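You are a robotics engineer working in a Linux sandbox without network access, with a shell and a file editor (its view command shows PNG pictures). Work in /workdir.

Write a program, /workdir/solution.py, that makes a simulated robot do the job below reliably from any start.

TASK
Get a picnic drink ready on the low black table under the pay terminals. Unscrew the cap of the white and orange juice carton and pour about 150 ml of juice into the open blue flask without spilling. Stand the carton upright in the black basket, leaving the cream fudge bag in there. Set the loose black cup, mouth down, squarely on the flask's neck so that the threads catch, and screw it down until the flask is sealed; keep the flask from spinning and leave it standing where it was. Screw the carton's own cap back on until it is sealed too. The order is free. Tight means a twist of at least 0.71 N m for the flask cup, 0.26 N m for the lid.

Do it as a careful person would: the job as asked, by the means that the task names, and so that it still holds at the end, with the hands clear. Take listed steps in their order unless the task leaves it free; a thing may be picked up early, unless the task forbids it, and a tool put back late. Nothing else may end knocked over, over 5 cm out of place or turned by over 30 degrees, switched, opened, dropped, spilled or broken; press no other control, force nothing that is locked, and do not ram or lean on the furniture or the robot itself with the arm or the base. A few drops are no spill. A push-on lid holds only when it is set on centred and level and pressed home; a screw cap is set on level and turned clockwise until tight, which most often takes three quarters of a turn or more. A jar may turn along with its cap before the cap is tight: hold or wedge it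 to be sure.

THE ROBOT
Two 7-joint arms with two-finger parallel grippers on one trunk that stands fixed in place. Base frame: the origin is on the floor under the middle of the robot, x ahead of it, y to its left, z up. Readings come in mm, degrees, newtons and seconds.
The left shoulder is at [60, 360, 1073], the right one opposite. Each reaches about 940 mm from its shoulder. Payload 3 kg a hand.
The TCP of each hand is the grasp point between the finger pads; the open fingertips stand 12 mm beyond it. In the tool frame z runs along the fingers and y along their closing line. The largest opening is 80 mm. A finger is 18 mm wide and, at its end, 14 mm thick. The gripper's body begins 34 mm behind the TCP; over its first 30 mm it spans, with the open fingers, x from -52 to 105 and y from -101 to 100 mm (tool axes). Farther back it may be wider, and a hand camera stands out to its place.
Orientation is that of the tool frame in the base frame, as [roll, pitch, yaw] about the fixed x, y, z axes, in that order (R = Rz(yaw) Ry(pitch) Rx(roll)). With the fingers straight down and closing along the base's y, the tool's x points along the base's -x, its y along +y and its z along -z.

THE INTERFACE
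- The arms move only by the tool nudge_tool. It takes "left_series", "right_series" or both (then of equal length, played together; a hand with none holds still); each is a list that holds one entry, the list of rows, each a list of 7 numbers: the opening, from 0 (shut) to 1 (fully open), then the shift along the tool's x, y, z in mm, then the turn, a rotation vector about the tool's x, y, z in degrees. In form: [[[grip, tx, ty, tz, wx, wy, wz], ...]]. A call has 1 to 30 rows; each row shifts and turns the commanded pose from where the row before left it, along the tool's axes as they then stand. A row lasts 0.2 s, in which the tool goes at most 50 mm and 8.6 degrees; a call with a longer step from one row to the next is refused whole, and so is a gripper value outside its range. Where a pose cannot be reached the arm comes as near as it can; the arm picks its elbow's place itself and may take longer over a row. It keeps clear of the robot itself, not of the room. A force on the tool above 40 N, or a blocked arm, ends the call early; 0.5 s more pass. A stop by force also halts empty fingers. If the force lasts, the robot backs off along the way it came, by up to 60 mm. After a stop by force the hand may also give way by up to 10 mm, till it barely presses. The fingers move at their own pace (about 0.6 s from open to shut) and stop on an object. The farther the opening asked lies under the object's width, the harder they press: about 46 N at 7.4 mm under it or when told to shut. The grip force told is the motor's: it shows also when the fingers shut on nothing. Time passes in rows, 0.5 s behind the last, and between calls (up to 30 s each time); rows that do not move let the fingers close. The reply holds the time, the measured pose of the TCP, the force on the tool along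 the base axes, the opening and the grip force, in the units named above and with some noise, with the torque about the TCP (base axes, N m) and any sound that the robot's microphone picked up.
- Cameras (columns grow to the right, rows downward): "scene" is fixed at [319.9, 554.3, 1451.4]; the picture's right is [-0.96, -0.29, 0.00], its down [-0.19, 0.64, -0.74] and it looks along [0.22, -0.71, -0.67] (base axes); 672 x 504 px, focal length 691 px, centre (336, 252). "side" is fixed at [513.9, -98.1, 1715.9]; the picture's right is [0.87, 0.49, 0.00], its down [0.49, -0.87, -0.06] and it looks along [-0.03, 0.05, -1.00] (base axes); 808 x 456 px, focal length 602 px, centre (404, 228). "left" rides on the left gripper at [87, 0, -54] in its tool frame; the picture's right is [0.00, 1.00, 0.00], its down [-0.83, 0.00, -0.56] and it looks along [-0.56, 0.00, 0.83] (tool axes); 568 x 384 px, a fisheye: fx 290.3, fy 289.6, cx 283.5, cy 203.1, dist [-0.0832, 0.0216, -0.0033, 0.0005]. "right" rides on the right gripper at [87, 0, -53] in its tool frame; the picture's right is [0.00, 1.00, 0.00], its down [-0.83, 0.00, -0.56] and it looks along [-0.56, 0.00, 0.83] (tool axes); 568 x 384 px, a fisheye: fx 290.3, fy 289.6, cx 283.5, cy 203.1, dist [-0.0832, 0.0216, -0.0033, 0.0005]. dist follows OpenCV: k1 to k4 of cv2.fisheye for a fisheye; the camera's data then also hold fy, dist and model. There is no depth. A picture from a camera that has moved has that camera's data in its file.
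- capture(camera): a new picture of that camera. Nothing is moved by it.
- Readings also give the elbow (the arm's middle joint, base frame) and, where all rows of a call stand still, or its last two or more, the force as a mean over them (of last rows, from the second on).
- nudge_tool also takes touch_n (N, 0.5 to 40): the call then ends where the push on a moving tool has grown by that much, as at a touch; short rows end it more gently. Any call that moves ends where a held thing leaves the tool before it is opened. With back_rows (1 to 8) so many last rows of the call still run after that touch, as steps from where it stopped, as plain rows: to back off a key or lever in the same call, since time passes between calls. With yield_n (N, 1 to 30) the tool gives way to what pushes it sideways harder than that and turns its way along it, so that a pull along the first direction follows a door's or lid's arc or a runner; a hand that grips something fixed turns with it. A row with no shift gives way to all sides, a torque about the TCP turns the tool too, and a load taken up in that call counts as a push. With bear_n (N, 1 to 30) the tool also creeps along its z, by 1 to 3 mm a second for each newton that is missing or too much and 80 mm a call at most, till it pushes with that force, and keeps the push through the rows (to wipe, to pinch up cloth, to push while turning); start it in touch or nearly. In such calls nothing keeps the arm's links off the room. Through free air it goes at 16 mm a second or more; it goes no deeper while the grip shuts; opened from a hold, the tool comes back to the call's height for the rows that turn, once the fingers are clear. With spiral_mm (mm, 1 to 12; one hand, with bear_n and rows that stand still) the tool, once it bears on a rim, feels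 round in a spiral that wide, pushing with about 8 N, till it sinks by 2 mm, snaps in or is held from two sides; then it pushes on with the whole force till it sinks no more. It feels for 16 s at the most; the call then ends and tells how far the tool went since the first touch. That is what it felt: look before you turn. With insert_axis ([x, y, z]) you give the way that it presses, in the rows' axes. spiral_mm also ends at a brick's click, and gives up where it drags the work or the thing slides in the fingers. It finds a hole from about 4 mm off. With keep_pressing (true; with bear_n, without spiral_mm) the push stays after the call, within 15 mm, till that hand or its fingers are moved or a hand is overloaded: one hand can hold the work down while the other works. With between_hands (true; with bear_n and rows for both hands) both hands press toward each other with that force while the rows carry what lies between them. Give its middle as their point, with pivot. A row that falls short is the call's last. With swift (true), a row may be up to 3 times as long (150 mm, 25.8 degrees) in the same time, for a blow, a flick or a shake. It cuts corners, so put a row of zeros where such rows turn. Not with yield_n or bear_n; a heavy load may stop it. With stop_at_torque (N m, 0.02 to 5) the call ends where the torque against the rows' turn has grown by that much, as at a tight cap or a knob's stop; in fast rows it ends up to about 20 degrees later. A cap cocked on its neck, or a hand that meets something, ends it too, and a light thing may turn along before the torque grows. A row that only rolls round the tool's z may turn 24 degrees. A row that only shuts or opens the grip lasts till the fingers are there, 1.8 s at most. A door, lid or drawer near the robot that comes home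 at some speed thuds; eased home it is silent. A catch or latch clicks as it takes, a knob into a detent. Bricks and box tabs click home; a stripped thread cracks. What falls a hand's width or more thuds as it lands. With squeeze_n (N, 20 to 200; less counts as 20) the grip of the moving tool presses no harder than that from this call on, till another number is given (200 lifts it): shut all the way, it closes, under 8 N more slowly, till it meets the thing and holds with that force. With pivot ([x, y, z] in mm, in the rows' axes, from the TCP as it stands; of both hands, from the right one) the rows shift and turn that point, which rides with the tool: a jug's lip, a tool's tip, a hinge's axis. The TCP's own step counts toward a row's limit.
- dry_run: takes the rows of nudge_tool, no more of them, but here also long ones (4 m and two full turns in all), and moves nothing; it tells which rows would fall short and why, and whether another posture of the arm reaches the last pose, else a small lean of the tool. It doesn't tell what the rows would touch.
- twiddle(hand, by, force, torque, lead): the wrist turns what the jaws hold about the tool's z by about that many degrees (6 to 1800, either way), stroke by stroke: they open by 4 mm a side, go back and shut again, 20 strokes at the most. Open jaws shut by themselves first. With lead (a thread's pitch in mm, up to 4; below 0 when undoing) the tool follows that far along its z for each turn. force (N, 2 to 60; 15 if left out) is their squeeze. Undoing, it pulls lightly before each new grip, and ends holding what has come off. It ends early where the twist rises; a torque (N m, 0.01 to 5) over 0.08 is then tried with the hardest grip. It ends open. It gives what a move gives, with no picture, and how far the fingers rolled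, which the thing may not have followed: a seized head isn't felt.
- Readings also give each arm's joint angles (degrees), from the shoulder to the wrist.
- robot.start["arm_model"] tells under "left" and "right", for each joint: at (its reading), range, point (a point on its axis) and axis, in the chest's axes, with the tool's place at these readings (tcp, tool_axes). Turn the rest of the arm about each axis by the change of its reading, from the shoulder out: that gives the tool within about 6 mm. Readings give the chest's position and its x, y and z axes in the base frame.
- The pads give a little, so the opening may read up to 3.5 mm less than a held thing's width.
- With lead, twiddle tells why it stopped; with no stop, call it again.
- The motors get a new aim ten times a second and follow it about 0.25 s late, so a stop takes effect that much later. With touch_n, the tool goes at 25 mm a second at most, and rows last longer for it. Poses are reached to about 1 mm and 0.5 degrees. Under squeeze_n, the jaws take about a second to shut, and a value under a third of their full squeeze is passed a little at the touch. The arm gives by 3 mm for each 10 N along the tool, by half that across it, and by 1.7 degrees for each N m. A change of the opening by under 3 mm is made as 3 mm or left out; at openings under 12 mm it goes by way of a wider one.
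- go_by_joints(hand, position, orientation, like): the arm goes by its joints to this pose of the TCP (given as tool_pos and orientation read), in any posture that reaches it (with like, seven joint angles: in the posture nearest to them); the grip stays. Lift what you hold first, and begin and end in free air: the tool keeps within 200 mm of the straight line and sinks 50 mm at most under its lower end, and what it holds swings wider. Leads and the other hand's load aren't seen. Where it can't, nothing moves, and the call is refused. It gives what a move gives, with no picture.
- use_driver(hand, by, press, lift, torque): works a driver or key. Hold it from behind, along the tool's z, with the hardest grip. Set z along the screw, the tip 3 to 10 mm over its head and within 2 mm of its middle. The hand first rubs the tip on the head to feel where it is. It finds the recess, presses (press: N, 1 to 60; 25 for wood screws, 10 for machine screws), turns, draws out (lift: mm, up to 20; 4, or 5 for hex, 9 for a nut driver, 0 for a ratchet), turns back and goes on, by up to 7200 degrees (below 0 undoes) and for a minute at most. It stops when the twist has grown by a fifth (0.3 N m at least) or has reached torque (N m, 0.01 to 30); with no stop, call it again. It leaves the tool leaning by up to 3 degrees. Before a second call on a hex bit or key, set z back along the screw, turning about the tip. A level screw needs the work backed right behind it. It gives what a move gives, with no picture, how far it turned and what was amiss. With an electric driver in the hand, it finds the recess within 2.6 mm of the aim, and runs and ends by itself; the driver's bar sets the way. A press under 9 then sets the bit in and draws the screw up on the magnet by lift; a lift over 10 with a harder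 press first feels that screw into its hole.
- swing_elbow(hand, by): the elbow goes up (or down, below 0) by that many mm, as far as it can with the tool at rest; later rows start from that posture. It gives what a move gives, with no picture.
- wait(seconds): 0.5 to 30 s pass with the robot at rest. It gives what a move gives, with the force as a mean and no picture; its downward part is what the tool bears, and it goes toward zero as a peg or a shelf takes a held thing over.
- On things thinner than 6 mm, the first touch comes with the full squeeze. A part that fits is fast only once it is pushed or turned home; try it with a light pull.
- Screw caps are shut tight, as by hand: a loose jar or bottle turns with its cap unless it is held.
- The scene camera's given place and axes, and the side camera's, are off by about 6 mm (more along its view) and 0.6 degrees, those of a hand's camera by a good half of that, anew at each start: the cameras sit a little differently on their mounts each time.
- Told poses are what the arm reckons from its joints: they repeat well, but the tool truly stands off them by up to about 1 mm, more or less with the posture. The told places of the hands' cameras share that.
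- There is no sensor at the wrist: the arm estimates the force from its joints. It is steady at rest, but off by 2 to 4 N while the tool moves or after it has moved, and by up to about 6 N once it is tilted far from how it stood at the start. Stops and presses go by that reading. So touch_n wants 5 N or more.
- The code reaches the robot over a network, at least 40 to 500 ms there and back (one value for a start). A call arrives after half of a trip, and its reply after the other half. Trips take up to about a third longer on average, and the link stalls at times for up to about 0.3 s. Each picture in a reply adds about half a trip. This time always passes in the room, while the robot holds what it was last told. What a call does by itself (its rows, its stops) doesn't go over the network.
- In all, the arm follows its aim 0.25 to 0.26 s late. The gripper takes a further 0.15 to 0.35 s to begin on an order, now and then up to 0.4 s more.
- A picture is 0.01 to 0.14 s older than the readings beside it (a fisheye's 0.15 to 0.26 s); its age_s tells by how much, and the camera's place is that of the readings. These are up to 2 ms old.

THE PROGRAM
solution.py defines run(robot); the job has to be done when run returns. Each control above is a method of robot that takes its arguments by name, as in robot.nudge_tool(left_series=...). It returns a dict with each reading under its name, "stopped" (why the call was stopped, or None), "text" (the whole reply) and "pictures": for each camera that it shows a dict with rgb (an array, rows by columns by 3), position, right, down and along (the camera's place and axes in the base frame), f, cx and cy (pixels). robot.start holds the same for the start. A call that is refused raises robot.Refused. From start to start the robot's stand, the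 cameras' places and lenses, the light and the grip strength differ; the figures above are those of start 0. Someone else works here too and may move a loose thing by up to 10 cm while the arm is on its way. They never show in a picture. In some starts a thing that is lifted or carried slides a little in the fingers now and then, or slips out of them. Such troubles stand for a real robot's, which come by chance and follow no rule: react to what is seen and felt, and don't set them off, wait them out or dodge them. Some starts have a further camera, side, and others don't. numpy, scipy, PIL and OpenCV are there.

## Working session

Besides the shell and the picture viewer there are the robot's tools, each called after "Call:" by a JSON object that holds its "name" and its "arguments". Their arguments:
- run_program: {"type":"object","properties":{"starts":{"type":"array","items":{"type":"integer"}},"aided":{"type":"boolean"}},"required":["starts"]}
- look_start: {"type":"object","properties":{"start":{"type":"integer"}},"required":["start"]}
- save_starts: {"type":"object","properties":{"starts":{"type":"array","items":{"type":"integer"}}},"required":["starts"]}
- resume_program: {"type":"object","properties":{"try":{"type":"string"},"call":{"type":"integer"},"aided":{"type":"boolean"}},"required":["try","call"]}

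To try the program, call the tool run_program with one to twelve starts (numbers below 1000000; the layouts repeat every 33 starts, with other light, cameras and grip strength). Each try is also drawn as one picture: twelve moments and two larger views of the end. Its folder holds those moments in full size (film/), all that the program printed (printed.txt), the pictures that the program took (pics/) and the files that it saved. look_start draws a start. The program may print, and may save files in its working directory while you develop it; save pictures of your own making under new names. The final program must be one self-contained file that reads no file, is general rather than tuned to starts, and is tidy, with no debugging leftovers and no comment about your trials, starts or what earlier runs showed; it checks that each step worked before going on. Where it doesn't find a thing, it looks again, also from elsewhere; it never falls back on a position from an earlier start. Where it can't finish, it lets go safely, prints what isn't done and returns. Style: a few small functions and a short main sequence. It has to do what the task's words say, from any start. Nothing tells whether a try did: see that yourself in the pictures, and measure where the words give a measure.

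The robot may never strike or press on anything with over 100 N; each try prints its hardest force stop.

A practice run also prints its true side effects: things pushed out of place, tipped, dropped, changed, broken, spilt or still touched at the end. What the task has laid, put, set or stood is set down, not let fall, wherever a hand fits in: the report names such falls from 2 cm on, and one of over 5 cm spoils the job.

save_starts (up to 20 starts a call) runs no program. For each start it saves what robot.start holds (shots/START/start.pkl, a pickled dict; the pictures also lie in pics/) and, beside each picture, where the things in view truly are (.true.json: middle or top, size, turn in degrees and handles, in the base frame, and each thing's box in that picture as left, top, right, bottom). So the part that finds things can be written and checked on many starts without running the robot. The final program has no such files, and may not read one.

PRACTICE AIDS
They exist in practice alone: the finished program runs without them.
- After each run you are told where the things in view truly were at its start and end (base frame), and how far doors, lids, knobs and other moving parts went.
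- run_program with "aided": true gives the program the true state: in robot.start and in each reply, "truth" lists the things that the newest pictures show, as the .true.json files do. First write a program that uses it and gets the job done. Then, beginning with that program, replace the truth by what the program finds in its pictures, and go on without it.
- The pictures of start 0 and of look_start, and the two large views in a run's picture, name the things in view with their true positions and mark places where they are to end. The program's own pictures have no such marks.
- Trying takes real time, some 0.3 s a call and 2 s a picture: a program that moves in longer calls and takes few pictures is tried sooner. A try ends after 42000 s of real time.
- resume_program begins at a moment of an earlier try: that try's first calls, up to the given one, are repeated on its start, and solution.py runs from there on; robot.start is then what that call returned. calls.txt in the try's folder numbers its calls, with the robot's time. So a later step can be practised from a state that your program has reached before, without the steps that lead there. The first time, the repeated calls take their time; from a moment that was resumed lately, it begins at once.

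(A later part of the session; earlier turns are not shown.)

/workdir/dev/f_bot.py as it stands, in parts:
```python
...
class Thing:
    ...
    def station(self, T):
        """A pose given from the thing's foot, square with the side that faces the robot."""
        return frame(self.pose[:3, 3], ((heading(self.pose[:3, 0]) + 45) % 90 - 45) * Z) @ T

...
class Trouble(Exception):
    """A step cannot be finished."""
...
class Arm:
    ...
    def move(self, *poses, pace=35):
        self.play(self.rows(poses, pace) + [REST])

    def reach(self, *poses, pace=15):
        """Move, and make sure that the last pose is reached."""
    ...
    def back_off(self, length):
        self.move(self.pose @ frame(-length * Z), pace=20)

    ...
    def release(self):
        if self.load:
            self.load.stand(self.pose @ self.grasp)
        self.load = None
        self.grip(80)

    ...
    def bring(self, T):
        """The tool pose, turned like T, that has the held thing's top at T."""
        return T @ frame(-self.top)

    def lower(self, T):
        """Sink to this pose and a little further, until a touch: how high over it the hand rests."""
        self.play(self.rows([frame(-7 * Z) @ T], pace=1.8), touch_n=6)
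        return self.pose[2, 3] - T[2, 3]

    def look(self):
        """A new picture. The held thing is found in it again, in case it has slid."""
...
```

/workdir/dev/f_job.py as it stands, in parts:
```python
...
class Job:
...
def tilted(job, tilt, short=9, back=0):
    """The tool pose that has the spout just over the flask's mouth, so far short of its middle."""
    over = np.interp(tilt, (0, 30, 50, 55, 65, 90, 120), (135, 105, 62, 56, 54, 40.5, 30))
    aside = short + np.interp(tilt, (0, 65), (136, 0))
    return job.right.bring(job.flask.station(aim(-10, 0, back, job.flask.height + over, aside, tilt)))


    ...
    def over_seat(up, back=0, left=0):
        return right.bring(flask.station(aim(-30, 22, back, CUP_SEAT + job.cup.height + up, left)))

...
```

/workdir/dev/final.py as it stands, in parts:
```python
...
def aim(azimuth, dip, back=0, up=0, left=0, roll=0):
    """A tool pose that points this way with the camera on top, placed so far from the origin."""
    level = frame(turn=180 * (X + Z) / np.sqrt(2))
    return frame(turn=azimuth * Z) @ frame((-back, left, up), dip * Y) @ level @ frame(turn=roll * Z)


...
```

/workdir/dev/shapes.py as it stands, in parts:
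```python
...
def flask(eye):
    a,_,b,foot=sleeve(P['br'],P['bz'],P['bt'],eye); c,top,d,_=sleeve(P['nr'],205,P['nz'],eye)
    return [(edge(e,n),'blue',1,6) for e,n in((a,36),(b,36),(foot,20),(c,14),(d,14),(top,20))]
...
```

```bash
cd /workdir/dev; ls; cat build.sh; cat f_const.py; cat f_job.py
```

```text
build.sh
bundle.pkl
bundle.py
c1.py
cal.py
data.py
draw.py
draw2.py
ds.py
e1.py
e2.py
e3.py
e4.py
e5.py
e6.py
e7.py
e8.py
e9.py
e9_solution.py
ev.py
ev2.py
f_bot.py
f_const.py
f_job.py
f_vis.py
final.py
geo.py
j1.py
k1.py
kin.py
lg.sh
lib.py
m1.png
m2.png
m3.png
m4.png
m5.py
mk.sh
mm.py
mock.py
mont.py
o1.txt
o2.txt
old
pm.py
pourfit.py
poursim.py
pp.py
r12.py
s1.py
s10.py
s11.py
s2.py
s3.py
s4.py
s5.py
s6.py
s7.py
s8.py
s9.py
shapes.py
sim.py
summ.py
t1.py
t2.py
t3.py
t4.py
t5.py
t6.py
tune.py
v1.py
v2.py
v3.py
v4.py
v5.py
v6.py
v7.py
v8.py
vis.py
w1.py
w2.py
w3.py
w4.py
w5.py
w6.py
w7.py
x_cal.py
x_dry.py
x_log.py
x_weigh.py
#!/bin/bash
cd /workdir/dev; python3 - "$@" <<'P'
import sys
v=open('f_vis.py').read(); mark='\n\n# ---------------------------------------------------------------- shapes'
a,b=v.split(mark); s=a+open('f_const.py').read()+mark+b+open('f_bot.py').read()+open('f_job.py').read()
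open('final.py','w').write(s)
open('../solution.py','w').write(s+''.join('\n\n'+open(f).read() for f in sys.argv[1:]))
P


# ---------------------------------------------------------------- settings

SERVING = 150           # ml
JUICE_WEIGHT = 0.0102   # N per ml
FIRST_TILT, LAST_TILT = 55, 112
LID_PITCH = 3
LID_TWIST = 0.42        # N m, with a margin over what counts as tight
CUP_TWIST = 0.71        # N m, where the cup begins to be tight
GENTLE = 28             # N, a squeeze that the carton and the cup bear
BASKET_FLOOR = 3.5

SEEN, PLAIN = 0.45, 0.62    # the share of a thing's edges that must show, and that leaves no doubt
STANDING = (10, 10, 0.5, 0.3, 0.3, 10)      # how far a standing thing may lie off its guess
HELD = (2, 2, 5, 1, 1, 1)                   # and a held one
TRIES = 3
ASIDES = ((0, 0, 0), (0, 0, 0), (-20, 30, 20), (-20, -30, 20), (-40, 0, 50))    # other places to look from
REST = np.zeros(6)

CARTON_GRIP = aim(0, 0, 8, 144)
CUP_GRIP = aim(-75, 20, 7, CUP_SEAT + 50)
PARKED = frame((-175, 280, 374), -25 * X) @ aim(180, 90)    # the left hand, looking at the basket

LEVEL_POSTURE = [72, 20, -19, 150, -124, 78, -6]
OVERHEAD_POSTURE = [25, 38, -2, 103, 2, 42, -33]
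PARKED_POSTURE = [33, 15, -42, 126, 43, 56, -53]
SIDEWAYS_POSTURE = [0, 26, -5, 135, 85, 94, 18]


# ---------------------------------------------------------------- shared moves

class Job:
    """The two arms and the things on the table."""

    def __init__(self, robot):
        readings = dict(robot.start)
        self.left, self.right = Arm(robot, 'left', readings), Arm(robot, 'right', readings)
        self.carton = Thing('carton', carton_shape, 233, 66, CARTON_BODY, (-30, 30), (10, 10, 3, 0.4, 0.4, 10))
        self.lid = Thing('lid', lid_shape, 11, 26, LID_BODY)
        self.flask = Thing('flask', flask_shape, 253, 73)
        self.cup = Thing('cup', cup_shape, 66, 72, CUP_BODY)
        self.basket = Thing('basket', basket_shape, 83, turns=(-18, -9, 9, 18))


def home_in(arm, thing, shape, far, near):
    """Look at a thing from afar and from near by until both looks agree: the last view."""
    for aside in ASIDES:
        outlook = thing.station(frame(aside) @ far)
        arm.move(outlook)
        if thing.spot(arm.mask(arm.look()), shape) > 15:
            continue
        arm.move(thing.station(near))
        view = arm.mask(arm.look())
        if thing.spot(view, shape, limit=15) < 6:
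            return view
        arm.move(outlook)
    raise Trouble(f'the {thing.name} is not to be seen')


def put_back(arm):
    """Set down what a hand still holds where it belongs, let go and draw back."""
    if arm.load:
        home = arm.load.pose @ inv(arm.grasp)
        shift = (arm.pose - home)[:3, 3]
        if norm(shift) > 10:
            arm.move(frame(shift) @ home, frame(max(shift[2], 20) * Z) @ home)
        any(arm.lower(home) < 6 for _ in range(TRIES))
    arm.release()
    arm.back_off(60)


def persist(job, arm, action):
    """Carry out an action; once more if the thing that it takes is missed, slides far or slips out."""
    for _ in range(TRIES):
        try:
            return action(job)
        except Slipped as slip:
            print(f'Once more: {slip}.')
            put_back(arm)
    raise Trouble('it keeps slipping in the fingers')


# ---------------------------------------------------------------- the carton

def survey(job):
    """Find the things from above. The flask's foot tells the table's height."""
    for aside in ASIDES[1:]:
        job.left.move(frame(aside) @ frame((420, 280, 1000)) @ aim(180, 90))
        job.right.move(frame(aside) @ frame((400, -220, 1000)) @ aim(180, 90))
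        views = [job.left.look(), job.right.look()]
        found = {job.flask: locate(views, flask_shape, around(frame((600, 0, 600)), (150, 300, 150), 150),
                                   (75, 75, 75), 37, (10, 10, 10, 0.3, 0.3, 1))}
        table = frame((600, 0, found[job.flask][1][2, 3]))
        for thing, guesses, extent, step in (
                (job.carton, around(table, (160, 320, 0), 160, range(0, 180, 30)), (80, 80, 0), 13),
                (job.cup, around(table, (200, 400, 0), 100), (50, 50, 0), 5),
                (job.basket, around(table, (0, 0, 0), 1, range(0, 180, 9)), (250, 350, 0), 11)):
            found[thing] = locate(views, thing.shape, guesses, extent, step, STANDING)
        missing = [thing.name for thing, (support, _) in found.items() if support < SEEN]
        if not missing:
            for thing, (_, T) in found.items():
                thing.stand(T)
            return job.right.jump(frame((470, -80, 900)) @ aim(0, 2), LEVEL_POSTURE)
    raise Trouble('not to be seen: ' + ', '.join(missing))


def grasp_carton(job):
    """The right hand holds the carton from the side, coming down steeply to keep its arm free."""
    right, carton = job.right, job.carton
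    home_in(right, carton, carton_shape, aim(0, 0, 85, 292), aim(0, 0, 58, 207))
    right.reach(carton.station(aim(0, 0, 30, 175)), carton.station(CARTON_GRIP))
    right.hold(carton, GENTLE)
    right.look()
    carton.stand(right.pose @ right.grasp)
    for thing in (job.flask, job.cup, job.basket):
        thing.pose[2, 3] = carton.pose[2, 3]


def sight_top(job, shape):
    """Bring the left hand over the top of the held carton."""
    far, near = aim(120, 90, up=322), aim(120, 90, up=280)
    job.left.jump(job.carton.station(far), OVERHEAD_POSTURE)
    home_in(job.left, job.carton, shape, far, near)


def unscrew_lid(job):
    left, lid = job.left, job.lid
    left.grip(38)
    sight_top(job, capped_shape)
    lid.pose = job.carton.station(frame(LID_SEAT * Z))
    left.reach(lid.station(aim(120, 90, up=12)))
    left.hold(lid)
    for _ in range(TRIES):
        if 'come off' in left.call('twiddle', hand='left', by=-450, force=30, lead=-LID_PITCH):
            return left.lift(100)
    raise Trouble('the lid does not come off')


def open_carton(job):
    persist(job, job.right, grasp_carton)
    persist(job, job.left, unscrew_lid)
    job.left.jump(job.basket.station(PARKED), PARKED_POSTURE)


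def lift_carton(job):
    if not job.right.load:
        grasp_carton(job)
    job.right.lift(155)
    job.right.back_off(60)


def tilted(job, tilt, short=9, back=0):
    """The tool pose that has the spout just over the flask's mouth, so far short of its middle."""
    over = np.interp(tilt, (0, 30, 50, 55, 65, 90, 120), (135, 105, 62, 56, 54, 40.5, 30))
    aside = short + np.interp(tilt, (0, 65), (136, 0))
    return job.right.bring(job.flask.station(aim(-10, 0, back, job.flask.height + over, aside, tilt)))


def aim_spout(job):
    """The left hand finds the flask, which the carton hides from the right; tipped, it lets the mouth be seen."""
    left, right, flask = job.left, job.right, job.flask
    waiting = right.pose
    for aside in ASIDES[1:]:
        left.move(job.basket.station(frame(aside + 90 * X) @ PARKED))
        if flask.spot(right.mask(left.look()), flask_shape) == np.inf:
            continue
        way = [tilted(job, tilt, 24, 70) for tilt in range(0, FIRST_TILT, 10)]
        right.move(*way)
        if flask.spot(right.mask(right.look()), mouth_shape, limit=20) < np.inf:
            return right.reach(tilted(job, FIRST_TILT))
        right.move(*way[::-1], waiting)
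    raise Trouble("the flask's mouth is not to be seen")


def meter_out(job):
    """Tip the carton in steps, weighing between them, and tip it back in time: the millilitres poured."""
    right, lag = job.right, 0
    gauge = Gauge(right.time, right.tilt)
    while gauge.poured(right.time + 3.5 * lag + 1.5) < SERVING and len(gauge.weights) < 15:
        before, steeper = right.time, gauge.safe_tilt(right.time)
        slack = len(gauge.weights) > 1 and right.time > gauge.time + 5.5 and steeper > gauge.tilt + 0.5
        if slack or right.slide() > 3:
            tilt = steeper if slack else gauge.tilt
            right.move(*(tilted(job, t) for t in [*np.arange(gauge.tilt + 4, tilt, 4), tilt]))
            gauge.tip(right.time - 0.55, right.tilt)
        else:
            right.call('wait', seconds=0.5)
            gauge.weigh(right.time - 0.25, right['mean force'][2])
            lag = (right.time - before - 1) / 2.5       # a picture and a weighing take 2.5 trips over the network
    totals = np.array([gauge.poured(right.time + lag + 0.35 + 0.2 * rests) for rests in range(20)])
    rests = abs(totals - SERVING).argmin()
    right.move(*[right.pose] * rests, *(tilted(job, t, 5) for t in np.linspace(gauge.tilt, 0, 25)[1:]))
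    return totals[rests]


def pour(job):
    right = job.right
    persist(job, right, lift_carton)
    aim_spout(job)
    poured = meter_out(job)
    right.move(tilted(job, 0, 14, 60))
    right.look()
    if poured < SERVING - 20:
        raise Trouble(f'only {poured:.0f} ml came out')


def free_place(basket, view):
    """A pose in the basket that is clear of the fudge bag, the one bright thing in there."""
    points = grid(np.arange(-100, 101, 4), np.arange(-32, 33, 4), np.arange(40, 81, 5))
    px = view.project(carry(basket.pose, points))
    light = view.sample('light', px)
    bright = (light > np.percentile(light, 25) + 85) & (view.sample('clear', px) > 0.5)
    if bright.sum() > 100:
        bag = np.median(points[bright, 0])
        place = carry(basket.pose, np.clip(bag - np.copysign(90, bag), -55, 55) * X)
        return frame(place - basket.pose[:3, 3]) @ basket.station(np.eye(4))


def stand_carton(job):
    left, right, carton = job.left, job.right, job.carton
    for aside in ASIDES[1:]:
        view = home_in(left, job.basket, basket_shape, PARKED, frame(aside) @ frame((40, -60, -50)) @ PARKED)
        place = free_place(job.basket, right.mask(view))
        left.move(job.basket.station(PARKED))
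        if place is None:
            continue
        waiting, standing = right.pose, place @ aim(4, 0, up=carton.height + BASKET_FLOOR)
        right.reach(right.bring(frame(140 * Z) @ standing), pace=30)
        right.look()
        if right.lower(right.bring(standing)) < 6:
            return right.release()
        right.move(right.bring(frame(140 * Z) @ standing), waiting)
    raise Trouble('there is no free place in the basket')


def seat_lid(job):
    """Set the lid on the spout; if it rests on the rim, feel round until it sinks."""
    left = job.left
    sight_top(job, spout_shape)
    for gap in (8, 3):
        left.move(left.bring(job.carton.station(aim(120, 90, up=job.carton.height + job.lid.height + gap))))
        left.look()
    left.play([REST] * 8, bear_n=6)
    if (left.pose @ left.grasp)[2, 3] - job.carton.pose[2, 3] > LID_SEAT + 6.5:
        left.play([REST] * 5, bear_n=8, spiral_mm=3)


def lid_is_down(job):
    view = job.right.look()
    shut = job.right.pose @ job.right.grasp @ frame(LID_SEAT * Z)
    support, T = locate([view], lid_shape, [shut], (3, 3, 6), 1.5, (1, 1, 3, 0.3, 0.3, 1))
    return support > SEEN and T[2, 3] < shut[2, 3] + 1.3


def close_carton(job):
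    left, right, carton = job.left, job.right, job.carton
    right.reach(carton.station(CARTON_GRIP))
    right.hold(carton, GENTLE)
    for _ in range(TRIES):
        seat_lid(job)
        left.load = None
        tight = any('torque' in left.call('twiddle', hand='left', by=540, force=20, torque=LID_TWIST, lead=LID_PITCH)
                    for _ in range(2))
        left.grip(42)
        left.back_off(90)
        if tight and lid_is_down(job):
            right.release()
            right.move(frame(15 * Z) @ right.pose @ frame(-60 * Z), pace=20)
            return left.jump(job.basket.station(PARKED), PARKED_POSTURE)
        persist(job, left, unscrew_lid)
    raise Trouble('the lid does not go tight')


# ---------------------------------------------------------------- the flask

def grasp_cup(job):
    right, cup = job.right, job.cup
    home_in(right, cup, cup_shape, aim(-30, 22, 83, 178), aim(-30, 22, 56, 77))
    right.reach(cup.station(aim(-30, 22, 7, 47)))
    right.hold(cup, GENTLE)
    right.lift(190)


def sink_cup(job):
    """Sink the cup over the neck; where it meets the rim, try again a little to each side."""
    right, flask = job.right, job.flask

    def over_seat(up, back=0, left=0):
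        return right.bring(flask.station(aim(-30, 22, back, CUP_SEAT + job.cup.height + up, left)))

    grasp_cup(job)
    for _ in range(TRIES):
        home_in(right, flask, flask_shape, aim(-30, 22, 145, 250), aim(-30, 22, 120, 234))
        for up, back in ((70, 95), (63, 0)):
            right.move(over_seat(up, back), pace=25)
            right.look()
        for offset in ((0, 0), (-2.5, 0), (2.5, 0), (0, -2.5), (0, 2.5), (-5, 0), (5, 0)):
            right.reach(over_seat(60, *offset))
            if right.lower(over_seat(0, *offset)) < 6:
                right.release()
                return right.back_off(70)
            right.move(over_seat(60, *offset), pace=10)
            right.look()
        right.move(over_seat(70, 110), pace=20)
    raise Trouble('the cup does not go over the neck')


def set_cup(job):
    persist(job, job.right, sink_cup)


def screw_row(angle, sink):
    """The row that turns the left hand clockwise about the cup's axis and lets it sink."""
    return unframe(inv(CUP_GRIP) @ frame(-sink * Z, -angle * Z) @ CUP_GRIP)


def turn_cup(job):
    """Screw the cup down stroke by stroke, creeping once it resists, until it is home: the angle turned."""
    left, right = job.left, job.right
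    idle, turned, resisted = [], 0, 0

    def twist():
        return (left['moment'][2] - right['moment'][2]) / 2

    def swept():
        return heading(start[:3, 2]) - heading(left.pose[:3, 2])

    while turned < 720:
        start = job.flask.station(frame(-min(turned / 90, 4) * Z) @ CUP_GRIP)
        left.reach(start)
        left.hold(job.cup)
        idle.append(twist())
        if not resisted:
            left.play([screw_row(3.6, 0.4)] * 3 + [screw_row(3.6, 0.04)] * 9, stop_at_torque=0.55)
        for _ in range(int((43 - swept()) / 2)):
            left.play([screw_row(2, 0.02)])
            resisted += 2 * (twist() - np.mean(idle) > CUP_TWIST)
            if resisted > 32 or twist() - np.mean(idle) > 2 * CUP_TWIST:
                return turned + swept()
        turned += swept()
        left.release()
    raise Trouble('the threads do not catch')


def seal_flask(job):
    left, right, flask = job.left, job.right, job.flask
    home_in(right, flask, cupped_shape, aim(-5, 0, 100, 184), aim(-5, 0, 75, 99))
    right.reach(flask.station(aim(-5, 0, 7, 99)), pace=10)
    right.hold(flask)
    far = aim(-90, 20, 170, 334)
    left.grip(80)
    left.jump(flask.station(far), SIDEWAYS_POSTURE)
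    home_in(left, flask, cupped_shape, far, CUP_GRIP @ frame(-60 * Z))
    job.cup.pose = flask.station(frame(CUP_SEAT * Z))
    if turn_cup(job) < 200:
        raise Trouble('the cup jams on its thread')
    left.release()
    left.back_off(90)
    right.release()
    right.move(right.pose @ frame(-75 * Z), right.pose @ frame((100, 0, -105)), pace=20)


# ---------------------------------------------------------------- the job

STEPS = ((survey, 'find the things'),
         (open_carton, "unscrew the carton's lid"),
         (pour, 'pour the juice'),
         (stand_carton, 'stand the carton in the basket'),
         (close_carton, 'screw the lid back on'),
         (set_cup, 'set the cup on the flask'),
         (seal_flask, 'screw the cup down'))


def let_go(job, robot):
    for arm in (job.right, job.left):
        try:
            if arm.load is job.lid:
                seat_lid(job)
                arm.release()
            put_back(arm)
        except (Trouble, robot.Refused) as why:
            print(f'The {arm.side} hand is not clear: {why}')


def run(robot):
    job = Job(robot)
    for done, (step, _) in enumerate(STEPS):
        try:
            step(job)
        except (Trouble, robot.Refused) as why:
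            let_go(job, robot)
            print(f'Stopped: {why}. Not done:', '; '.join(name for _, name in STEPS[done:]))
            return
    print('Done: the juice is in the flask, the carton is in the basket, and both are sealed.')
```

```bash
cd /workdir/dev; cat f_vis.py; cat f_bot.py
```

```text
"""Pour juice from a carton into a flask, close both, and stand the carton in a basket.

Things are found by fitting their outlines to the pictures of the two hand cameras.
Lengths are in mm, angles in degrees, and a pose is a 4 x 4 matrix in the base frame.
A thing's own frame lies in the middle of its foot, with z up.
"""
import itertools

import cv2
import numpy as np
from numpy.linalg import inv, norm
from scipy.spatial.transform import Rotation

X, Y, Z = np.eye(3)

LID_SEAT = 225          # of the shut lid, over the carton's foot
CUP_SEAT = 202          # of the loose cup on the neck, over the flask's foot


# ---------------------------------------------------------------- poses

def frame(place=(0, 0, 0), turn=(0, 0, 0)):
    """A pose from a place and a rotation vector."""
    T = np.eye(4)
    T[:3, :3] = Rotation.from_rotvec(np.array(turn, float), degrees=True).as_matrix()
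    T[:3, 3] = place
    return T


def unframe(T):
    return np.r_[T[:3, 3], Rotation.from_matrix(T[:3, :3]).as_rotvec(degrees=True)]


def carry(T, points):
    return points @ T[:3, :3].T + T[:3, 3]


def heading(direction):
    return np.degrees(np.arctan2(direction[1], direction[0]))


def grid(*axes):
    return np.array(list(itertools.product(*axes)), float)


def box(half, step):
    """A grid of shifts, so far to either side along each axis."""
    return grid(*(step * np.arange(-round(h / step), round(h / step) + 1) for h in half))


def around(T, half, step, turns=(0,)):
    return [frame(shift) @ T @ frame(turn=angle * Z) for shift in box(half, step) for angle in turns]


def aim(azimuth, dip, back=0, up=0, left=0, roll=0):
    """A tool pose that points this way with the camera on top, placed so far from the origin."""
    level = frame(turn=180 * (X + Z) / np.sqrt(2))
    return frame(turn=azimuth * Z) @ frame((-back, left, up), dip * Y) @ level @ frame(turn=roll * Z)


# ---------------------------------------------------------------- shapes
# A shape takes the eye's place in the thing's frame and lists the edges seen from there as
# (points, colour channel, sign, faintest step). Edges run clockwise round what they bound;
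# the sign is 1 where the inside is higher in that channel, -1 where lower, 0 for either.

def edge(corners, count):
    """So many points along a polyline, each with a second one just ahead of it."""
    corners = np.asarray(corners, float)
    ends = np.r_[0, np.cumsum(norm(np.diff(corners, axis=0), axis=1))]
    at = (np.arange(count)[:, None] + [0.5, 0.6]) * ends[-1] / count
    return np.stack([np.interp(at, ends, c) for c in corners.T], axis=-1)


def arc(radius, z, start=0, end=-360):
    angle = np.radians(np.linspace(start, end, 49))
    return np.c_[radius * np.cos(angle), radius * np.sin(angle), np.full(49, z)]


def outline(cloud, eye, count):
    """The outline of a convex body."""
    rays = cloud - eye
    axis = rays.mean(0) / norm(rays.mean(0))
    right = np.cross(axis, [0.3, 0.5, 0.8])
    flat = rays @ np.c_[right, np.cross(axis, right)] / np.maximum(rays @ axis, 1)[:, None]
    hull = cv2.convexHull(flat.astype(np.float32), returnPoints=False)[:, 0]
    return edge(cloud[np.r_[hull, hull[0]]], count)


def sleeve(radius, low, high, eye):
    """The borders of the near half of an upright tube: left, top, right and foot."""
    half = np.degrees(np.arccos(radius / max(norm(eye[:2]), radius + 1)))
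    top = arc(radius, high, heading(eye) - half, heading(eye) + half)
    foot = top[::-1] + (low - high) * Z
    return [foot[-1], top[0]], top, [top[-1], foot[0]], foot


def placed(shape, T):
    return lambda eye: [(carry(T, points), *rest) for points, *rest in shape(carry(inv(T), eye))]


LID_BODY = np.r_[arc(13.3, 0), arc(13.3, 7.8), arc(11.9, 10.8)]
CUP_BODY = np.r_[arc(37.3, 0), arc(33.8, 60.4), arc(29.7, 65.3)]
CARTON_BODY = grid((-35, 35), np.linspace(-35, 35, 8), np.linspace(0, 222, 24))


def lid_shape(eye):
    return [(outline(LID_BODY, eye, 60), 'yellow', 1, 8)]


def cup_shape(eye):
    return [(outline(CUP_BODY, eye, 120), 'light', 0, 3)]


def carton_shape(eye):
    """The orange top with the flap that faces the eye, and the white body's two sides."""
    top = np.r_[grid((-32.3, 32.3), (-32.4, 32.4), [221.2]), grid((-35.5, 35.5), (-29.7, 29.7), [220.1])]
    if abs(eye[0]) > 40:
        top = np.r_[top, [[35 * np.sign(eye[0]), 0, 188.8]]]
    posts = grid((-31.6, 31.6), (-33.3, 33.3), [0])
    leftward = np.cross(posts - eye, eye)[:, 2] / norm((posts - eye)[:, :2], axis=1)
    return [(outline(top, eye, 120), 'orange', 1, 9),
            (edge(posts[leftward.argmax()] + np.outer([150, 200], Z), 16), 'light', 1, 8),
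            (edge(posts[leftward.argmin()] + np.outer([200, 150], Z), 16), 'light', 1, 8)]


def capped_shape(eye):
    return carton_shape(eye) + placed(lid_shape, frame(LID_SEAT * Z))(eye)


def spout_shape(eye):
    """The open carton from above."""
    facing = heading(eye)
    return carton_shape(eye) + [(edge(arc(15.9, 223, facing + 109, facing - 109), 40), 'orange', -1, 8),
                                (edge(arc(10.9, 233.3, facing + 237, facing + 123), 16), 'orange', -1, 8),
                                (edge(arc(9, 233.3), 36), 'light', -1, 4)]


def body_shape(eye):
    """The flask below its neck."""
    left, _, right, foot = sleeve(37.7, 13, 182, eye)
    return [(edge(border, count), 'blue', 1, 5) for border, count in ((left, 36), (right, 36), (foot, 24))]


def flask_shape(eye):
    neck = sleeve(27.1, 205, 255.6, eye)[:3]
    return body_shape(eye) + [(edge(border, 24), 'blue', 1, 5) for border in neck]


def mouth_shape(eye):
    """The flask's mouth from close by: the far and the near lip, and the sides of the neck."""
    facing = heading(eye)
    left, _, right, _ = sleeve(27.9, 205, 250, eye)
    return [(edge(arc(22.4, 251.9, facing + 265, facing + 95), 40), 'light', -1, 8),
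            (edge(arc(25.9, 253.5, facing + 250, facing + 110), 24), 'light', 1, 8),
            (edge(arc(24.2, 253.2, facing + 70, facing - 70), 30), 'light', -1, 5),
            (edge(left, 16), 'blue', 1, 5), (edge(right, 16), 'blue', 1, 5)]


def cupped_shape(eye):
    return body_shape(eye) + placed(cup_shape, frame(CUP_SEAT * Z))(eye)


def basket_shape(eye):
    """The outer and the inner edge of the rim."""
    def rim(radius):
        corners = [arc(radius, 83, -90 * k, -90 * k - 90) + [98.6 * a, 36.1 * b, 0]
                   for k, (a, b) in enumerate(((1, -1), (-1, -1), (-1, 1), (1, 1)))]
        return edge(np.concatenate(corners + corners[:1])[:-48], 120)
    return [(rim(32.2), 'light', 0, 2), (rim(22.6), 'light', -1, 2)]


def finger_shape(opening):
    """The edges of a hand's own fingers, in the tool's frame."""
    lines = (([(8.3, 9.2, 9), (8.3, 9.2, -5)], -1, 14), ([(8.3, 14.8, 9), (8.3, 14.8, -5)], 1, 14),
             ([(8.3, 9.5, 10.3), (8.3, 13.5, 10.3)], 1, 4), ([(8.3, 1, 10.3), (8.3, 8, 10.3)], 0, 7),
             ([(8.3, 16.7, -6.3), (8.3, 26.6, -21)], 1, 16), ([(7.3, 8.6, -5), (-8.7, 8.4, -5)], -1, 14))
    edges = [(edge(((np.array(ends) + opening / 2 * Y) * [1, side, 1])[::side], count), 'light', sign, 4)
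             for side in (1, -1) for ends, sign, count in lines]
    return lambda eye: edges


# ---------------------------------------------------------------- pictures

class View:
    """A hand camera's picture, with the camera's pose and a few colour channels."""

    def __init__(self, picture, mend=np.eye(4)):
        told = np.eye(4)
        told[:3] = np.c_[picture['right'], picture['down'], picture['along'], picture['position']]
        self.pose = told @ mend
        self.dist = picture['dist']
        self.focal = np.array([picture['f'], picture['fy']])
        self.centre = np.array([picture['cx'], picture['cy']])
        r, g, b = cv2.split(cv2.GaussianBlur(picture['rgb'].astype(np.float32), (0, 0), 0.7))
        rows, cols = np.indices(r.shape)
        clear = np.hypot(cols - self.centre[0], rows - self.centre[1]) < r.shape[1] / 2 - 6
        self.channel = dict(light=60 * np.log(r + g + b + 30), blue=b - (r + g) / 2, orange=r - g, yellow=g - b,
                            clear=np.pad(clear[4:-4, 4:-4], 4).astype(np.float32))

    def project(self, points):
        p, k = carry(inv(self.pose), points), self.dist
        off = np.hypot(p[..., 0], p[..., 1]) + 1e-9
        angle = np.arctan2(off, p[..., 2])
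        a = np.minimum(angle, 1.4) ** 2
        scale = angle * (1 + a * (k[0] + a * (k[1] + a * (k[2] + a * k[3])))) / off
        return p[..., :2] * scale[..., None] * self.focal + self.centre

    def trace(self, edges):
        """Where edge points fall in the picture, and their outward normals there."""
        px = self.project(edges)
        way = px[..., 1, :] - px[..., 0, :]
        return px[..., 0, :], way[..., ::-1] * [1, -1] / (norm(way, axis=-1, keepdims=True) + 1e-12)

    def sample(self, channel, px, blur=0):
        image = cv2.GaussianBlur(self.channel[channel], (0, 0), blur) if blur else self.channel[channel]
        flat = px.reshape(len(px), -1, 2).astype(np.float32)
        return cv2.remap(image, flat, None, cv2.INTER_LINEAR, borderMode=cv2.BORDER_REPLICATE).reshape(px.shape[:-1])

    def hide(self, cloud):
        """Leave out the part of the picture that a convex body covers."""
        cv2.fillConvexPoly(self.channel['clear'], cv2.convexHull(self.project(cloud).astype(np.int32)), 0)

    def edges(self, shape, T):
        return placed(shape, T)(self.pose[:3, 3])


def search(views, shape, T, shifts, blur):
    """The best of these shifts of a shape's pose: its score and the pose."""
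    shifts = shifts @ T[:3, :3].T
    total, count, whole = 0, 0, 0
    for view in views:
        for points, channel, sign, faint in view.edges(shape, T):
            px, normal = view.trace(points[::3] + shifts[:, None, None])
            along = normal[..., ::-1] * [1, -1]
            around = px[:, :, None] + blur * np.stack([-normal, normal, -along, along], axis=2)
            inner, outer, behind, ahead = view.sample(channel, around, blur / 2).transpose(2, 0, 1)
            step = (sign * (inner - outer) if sign else abs(inner - outer)) - abs(ahead - behind)
            clear = view.sample('clear', px)
            total += (np.tanh(step / (3 * faint)) * clear).sum(1)
            count += clear.sum(1)
            whole += px.shape[1]
    score = total / (count + 0.2 * whole)
    return score.max(), frame(shifts[score.argmax()]) @ T


def match(view, points, channel, sign, faint, reach):
    """The picture's edge next to each point: where it is, its normal and how distinct it is."""
    px, normal = view.trace(points)
    out = np.arange(-reach - 1, reach + 1.1, 0.5)
    values = view.sample(channel, px[:, None] + normal[:, None] * out[:, None])
    steps = values[:, :-2] - values[:, 2:]
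    steps = np.maximum(sign * steps, 0) if sign else abs(steps)
    before, here, after = steps[:, :-2], steps[:, 1:-1], steps[:, 2:]
    merit = (here >= before) * (here >= after) * np.sqrt(here) / (1 + (out[2:-2] / reach) ** 2)
    best = np.arange(len(px)), merit.argmax(1)
    a, b, c = before[best], here[best], after[best]
    offset = out[2:-2][best[1]] + 0.25 * np.clip((a - c) / np.minimum(a - 2 * b + c, -1e-6), -1, 1)
    clear = view.sample('clear', px) > 0.5
    return px + normal * offset[:, None], normal, clear * (merit[best] > 0) * b ** 2 / (b ** 2 + faint ** 2), clear


def fit(views, shape, guess, spread):
    """Fit a pose that lies about spread (shift, turn) from the guess: its support and the pose.

    The support is the share of the edges in sight that the pictures bear out."""
    def pose(x):
        return guess @ frame(*np.split(x * spread, 2))

    x = np.zeros(6)
    for reach in (6, 4, 3, 2, 2):
        pieces = [(view, piece) for view in views for piece in view.edges(shape, pose(x))]
        target, normal, weight, clear = map(np.concatenate, zip(*(match(v, *piece, reach) for v, piece in pieces)))

        def misses(dx):
            change = pose(x + dx) @ inv(pose(x))
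            px = np.concatenate([view.project(carry(change, piece[0][:, 0])) for view, piece in pieces])
            return ((px - target) * normal).sum(1)

        dx = np.zeros(6)
        miss = misses(dx)
        slope = np.stack([(misses(1e-3 * d) - miss) / 1e-3 for d in np.eye(6)], axis=1)
        for width in np.geomspace(reach, reach / 3, 6):
            w = weight / (1 + ((miss + slope @ dx) / width) ** 2) ** 2 / 3
            dx = -np.linalg.solve(slope.T * w @ slope + np.eye(6), slope.T * w @ miss + x)
        x = x + dx
    found = (weight > 0.4) & (abs(miss + slope @ dx) < 1.2)
    return found.sum() / max(clear.sum(), 0.25 * len(clear) / len(views)), pose(x)


def locate(views, shape, guesses, extent, step, spread):
    """Search so far around each guess, from coarse to fine: the best support and its pose."""
    def pixels(T, length):
        return max(length * v.focal[0] / norm(v.edges(shape, T)[0][0][:, 0].mean(0) - v.pose[:3, 3]) for v in views)

    def scan(T, half, step):
        return search(views, shape, T, box(half, step), np.clip(0.6 * pixels(T, step), 1.5, 12))

    def refine(T, step):
        while pixels(T, step) > 3.5:
            T, step = scan(T, np.minimum(extent, step), step / 3)[1], step / 3
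        return fit(views, shape, T, spread)

    ranked = sorted((scan(T, extent, step) for T in guesses), key=lambda found: -found[0])
    return max((refine(T, step) for _, T in ranked[:4]), key=lambda found: found[0])


def calibrate(picture, tool, opening):
    """How a hand's camera sits off its told pose, from where it sees its own fingers."""
    view = View(picture)
    fingers = placed(finger_shape(opening), inv(view.pose) @ tool)
    support, pose = locate([view], fingers, [view.pose], (10, 10, 10), 2, (4, 4, 4, 0.35, 0.35, 0.35))
    return support, inv(pose) @ view.pose


# ---------------------------------------------------------------- things

class Thing:
    """Something upright: how it looks, how big it is and where it last stood."""

    def __init__(self, name, shape, height, width=None, body=None, turns=(), spread=STANDING):
        self.name, self.shape, self.height, self.width = name, shape, height, width
        self.body, self.turns, self.spread, self.pose = body, turns, spread, None

    def stand(self, T):
        """Take on a pose, set upright under the top. A round thing has no turn."""
        turn = heading(T[:3, 0]) if self.turns else 0
        self.pose = frame(carry(T, self.height * Z) - self.height * Z, turn * Z)

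    def station(self, T):
        """A pose given from the thing's foot, square with the side that faces the robot."""
        return frame(self.pose[:3, 3], ((heading(self.pose[:3, 0]) + 45) % 90 - 45) * Z) @ T

    def spot(self, view, shape, limit=200):
        """Find the thing where it was, or where someone has moved it: how far it is off, if within the limit."""
        near = locate([view], shape, [self.pose], (12, 12, 0), 3, self.spread)
        wide = locate([view], shape, around(self.pose, (80, 80, 0), 80, (0, *self.turns)), (40, 40, 0), 4, self.spread)
        support, T = near if near[0] > wide[0] - 0.12 else wide
        off = norm(carry(T, self.height * Z) - carry(self.pose, self.height * Z))
        if support < SEEN or off > limit:
            return np.inf
        self.stand(T)
        return off


class Gauge:
    """How much juice has run out, judged from the weight that the hand loses.

    Weights compare only while the arm rests, so a model fills the gaps: the juice above the lip
    runs out at a rate that goes with its square. Many fillings and rates are tried side by side."""

    def __init__(self, time, tilt):
        self.filling, self.ease = grid(np.arange(100, 900, 2), np.geomspace(0.8e-3, 2e-3, 11)).T
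        self.misfit = 20 * np.log(self.ease / 1.27e-3) ** 2
        self.left, self.time, self.tilt, self.weights = self.filling, time, tilt, []

    @staticmethod
    def kept(tilt):
        """The millilitres that stay below the lip at this tilt."""
        return 14.2 * np.clip(22 + np.linspace(14, 229, 100) / np.tan(np.radians(tilt)), 0, 66).mean()

    def left_at(self, time):
        above = np.maximum(self.left - self.kept(self.tilt), 0)
        return self.left - above + above / (1 + self.ease * above * (time - self.time))

    def tip(self, time, tilt):
        self.left, self.time, self.tilt, self.weights = self.left_at(time), time, tilt, []

    def weigh(self, time, force):
        self.weights.append((force / JUICE_WEIGHT, self.left_at(time)))
        if len(self.weights) > 1:
            (read_before, left_before), (read, left) = self.weights[-2:]
            scatter = 1.4 + 0.05 * (left_before - left)
            miss = (read - read_before - (left_before - left)) / scatter
            self.misfit += 2.5 * np.log1p(miss ** 2 / 4) + np.log(scatter)

    def poured(self, time):
        return np.average(self.filling - self.left_at(time), weights=np.exp(self.misfit.min() - self.misfit))

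    def safe_tilt(self, time):
        """The steepest tilt at which the fullest likely carton pours gently, and more so toward the end."""
        fullest = self.left_at(time)[self.misfit < self.misfit.min() + 2].max()
        stays = fullest - min(120, SERVING + 65 - self.poured(time))
        return next((t for t in np.arange(FIRST_TILT, LAST_TILT, 0.1) if self.kept(t) < stays), LAST_TILT)


# ---------------------------------------------------------------- arms

class Trouble(Exception):
    """A step cannot be finished."""


class Slipped(Trouble):
    """A thing is not between the fingers where it should be."""


class Arm:
    """An arm with its camera and what it holds. Both arms share the newest readings."""

    def __init__(self, robot, side, readings):
        self.robot, self.side, self.readings = robot, side, readings
        self.opening, self.load, self.grasp = 80, None, None
        support, mend = calibrate(readings['pictures'][side], self.pose, self['grip_width'])
        self.mend = mend if support > SEEN else np.eye(4)

    def __getitem__(self, name):
        return np.array(self.readings[f'{self.side}_{name}'])

    @property
    def pose(self):
        return frame(self['tool_pos'], Rotation.from_euler('xyz', self['orientation'], degrees=True).as_rotvec(True))

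    @property
    def time(self):
        return self.readings['time_s']

    @property
    def tilt(self):
        """How far the hand leans from having its camera on top."""
        return np.degrees(np.arccos(np.clip(self.pose[2, 0], -1, 1)))

    @property
    def top(self):
        """The top of the held thing, in the tool's frame."""
        return carry(self.grasp, self.load.height * Z)

    def call(self, control, **arguments):
        """Work a control and keep its readings: why it was stopped, if it was."""
        reply = getattr(self.robot, control)(**arguments)
        self.readings.update(reply)
        stop = reply.get('stopped') or ''
        if self.load and ('left the tool' in stop or self['grip_width'] < self.load.width - 8):
            name, self.load = self.load.name, None
            raise Slipped(f'the {name} slipped out of the fingers')
        return stop

    def play(self, rows, **options):
        """Play rows of shifts and turns. Only the options may end them early."""
        rows = [[float(value) for value in (self.opening / 80, *row)] for row in rows]
        for first in range(0, len(rows), 30):
            stop = self.call('nudge_tool', **{f'{self.side}_series': [rows[first:first + 30]]}, **options)
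            if stop and not options:
                raise Trouble(f'the {self.side} hand was {stop}')
            if stop:
                return

    def rows(self, poses, pace=35):
        """Rows that lead through these poses in straight lines."""
        way = [self.pose]
        for goal in poses:
            start, step = way[-1], unframe(inv(way[-1]) @ goal)
            count = int(max(norm(step[:3]) / pace, norm(step[3:]) / 7)) + 1
            way += [start @ frame(*np.split(step * k / count, 2)) for k in range(1, count + 1)]
        return [unframe(inv(a) @ b) for a, b in zip(way, way[1:])]

    def move(self, *poses, pace=35):
        self.play(self.rows(poses, pace) + [REST])

    def reach(self, *poses, pace=15):
        """Move, and make sure that the last pose is reached."""
        for way in (poses, poses[-1:]):
            self.move(*way, pace=pace)
            miss = unframe(inv(self.pose) @ poses[-1])
            if norm(miss[:3]) < 2.5 and norm(miss[3:]) < 2.5:
                return
        raise Trouble(f'the {self.side} hand cannot reach its place')

    def jump(self, T, posture):
        angles = Rotation.from_matrix(T[:3, :3]).as_euler('xyz', degrees=True)
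        stop = self.call('go_by_joints', hand=self.side, position=T[:3, 3].tolist(), orientation=angles.tolist(),
                         like=posture)
        if stop:
            raise Trouble(f'the {self.side} arm was {stop}')

    def back_off(self, length):
        self.move(self.pose @ frame(-length * Z), pace=20)

    def grip(self, opening, **options):
        self.opening = opening
        self.play([REST], **options)

    def hold(self, thing, squeeze=200):
        self.grip(0, squeeze_n=squeeze)
        if abs(self['grip_width'] - thing.width) > 5:
            raise Slipped(f'the fingers did not close on the {thing.name}')
        self.load, self.grasp = thing, inv(self.pose) @ thing.pose
        self.grasp[1, 3] -= self.top[1]

    def release(self):
        if self.load:
            self.load.stand(self.pose @ self.grasp)
        self.load = None
        self.grip(80)

    def lift(self, height):
        self.move(frame(height * Z) @ self.pose, pace=20)
        if self.slide() > 12:
            raise Slipped(f'the {self.load.name} slid in the fingers')

    def bring(self, T):
        """The tool pose, turned like T, that has the held thing's top at T."""
        return T @ frame(-self.top)

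    def lower(self, T):
        """Sink to this pose and a little further, until a touch: how high over it the hand rests."""
        self.play(self.rows([frame(-7 * Z) @ T], pace=1.8), touch_n=6)
        return self.pose[2, 3] - T[2, 3]

    def look(self):
        """A new picture. The held thing is found in it again, in case it has slid."""
        self.call('capture', camera=self.side)
        view = View(self.readings['pictures'][self.side], self.mend)
        if self.load:
            held = self.pose @ self.grasp
            support, T = fit([view], self.load.shape, held, HELD)
            if support < PLAIN:
                slides = [held @ frame(up * Z) for up in range(-50, 31, 10)]
                support, T = locate([view], self.load.shape, slides, (2, 2, 4), 2, HELD)
            if support > SEEN:
                self.grasp = frame(carry(inv(self.pose) @ T, self.load.height * Z) - self.top) @ self.grasp
        return view

    def slide(self):
        """Look how far the held thing has slid since the last picture."""
        before = self.top
        self.look()
        return norm(self.top - before)

    def mask(self, view):
        """Leave the held thing out of a picture."""
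        if self.load:
            view.hide(carry(self.pose @ self.grasp, self.load.body))
        return view
```

```bash
cd /workdir/dev; cp f_job.py old/f_job_013.py; cp f_bot.py old/f_bot_013.py; cp f_const.py old/f_const_013.py
python3 - <<'P'
s=open('f_job.py').read()
old=s[s.index("        for offset in ((0, 0), (-2.5, 0), (2.5, 0)"):s.index("    raise Trouble('the cup does not go over the neck')")]
new='''        for offset in ((0, 0), (-2.5, 0), (-5, 0), (2.5, 0), (0, -2.5), (0, 2.5), (5, 0)):
            right.reach(over_seat(60, *offset))
            rest = right.lower(over_seat(0, *offset))
            if rest < 15:
                right.release()
                return right.back_off(70)
            right.move(over_seat(60, *offset), pace=10)
            right.look()
            if rest < 45:       # it was wedged on the neck, and may have drawn the flask along
                break
        right.move(over_seat(70, 110), pace=20)
'''
s=s.replace(old,new)
old=s[s.index("def tilted("):s.index("def aim_spout")]
new='''def tilted(job, tilt, short=0, back=0):
    """The tool pose that has the spout just over the flask's mouth, short of its middle as the stream arcs."""
    over = np.interp(tilt, (0, 30, 50, 55, 65, 90, 120), (135, 105, 62, 56, 54, 40.5, 30))
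    aside = short + np.interp(tilt, (0, 65, 88, 102), (145, 9, 9, 6.5))
    return job.right.bring(job.flask.station(aim(-10, 0, back, job.flask.height + over, aside, tilt)))


'''
print(s.count('tilted('))
open('/tmp/f_job_try.py','w').write(s.replace(old,new))
open('f_job.py','w').write(s)
P
grep -n "tilted(" f_job.py; cat pp.py; cat /workdir/runs/013/*/printed.txt 2>/dev/null | head -0; ls /workdir/runs/013
```

```text
6
125:def tilted(job, tilt, short=9, back=0):
140:        way = [tilted(job, tilt, 24, 70) for tilt in range(0, FIRST_TILT, 10)]
143:            return right.reach(tilted(job, FIRST_TILT))
157:            right.move(*(tilted(job, t) for t in [*np.arange(gauge.tilt + 4, tilt, 4), tilt]))
165:    right.move(*[right.pose] * rests, *(tilted(job, t, 5) for t in np.linspace(gauge.tilt, 0, 25)[1:]))
174:    right.move(tilted(job, 0, 14, 60))
import sys,re,cv2,numpy as np
run=sys.argv[1]; rows=[]
for s in sys.argv[2:]:
    L=open(f'/workdir/runs/{run}_start{s}/log.txt').read().split('\n'); a=[i for i,l in enumerate(L) if 'mouth_shape' in l][0]; b=[i for i,l in enumerate(L) if 'POURED' in l][0]
    c=[(int(l.split()[0][1:]),float(re.search(r'tilt ([\d.]+)',l).group(1))) for l in L[a:b] if 'capture' in l and l[0]=='#'][-11:]
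    ims=[]
    for n,t in c[::2]:
        im=cv2.imread(f'/workdir/runs/{run}_start{s}/c{n:03d}_right.png')[0:210,250:560]; im=np.clip(im*1.4,0,255).astype(np.uint8); cv2.putText(im,f'{s}:{n} {t}',(5,200),0,.6,(255,0,0),2); ims.append(im)
    rows.append(np.hstack(ims))
cv2.imwrite('m1.png',np.vstack(rows))ls: cannot access '/workdir/runs/013': No such file or directory
```

```bash
cd /workdir/dev; ls /workdir/runs | tail -40; python3 pp.py 013 18 20 21 26 28 29 30 && echo ok
```

```text
011_start11
011_start12
011_start13
011_start14
011_start15
011_start16
011_start5
011_start6
011_start7
011_start8
011_start9
012_start17
012_start18
012_start19
012_start20
012_start21
012_start22
012_start23
012_start24
012_start25
012_start26
012_start27
012_start28
013_start18
013_start20
013_start21
013_start23
013_start24
013_start25
013_start26
013_start27
013_start28
013_start29
013_start30
013_start31
014_start23
014_start24
014_start25
014_start27
014_start31
ok
```

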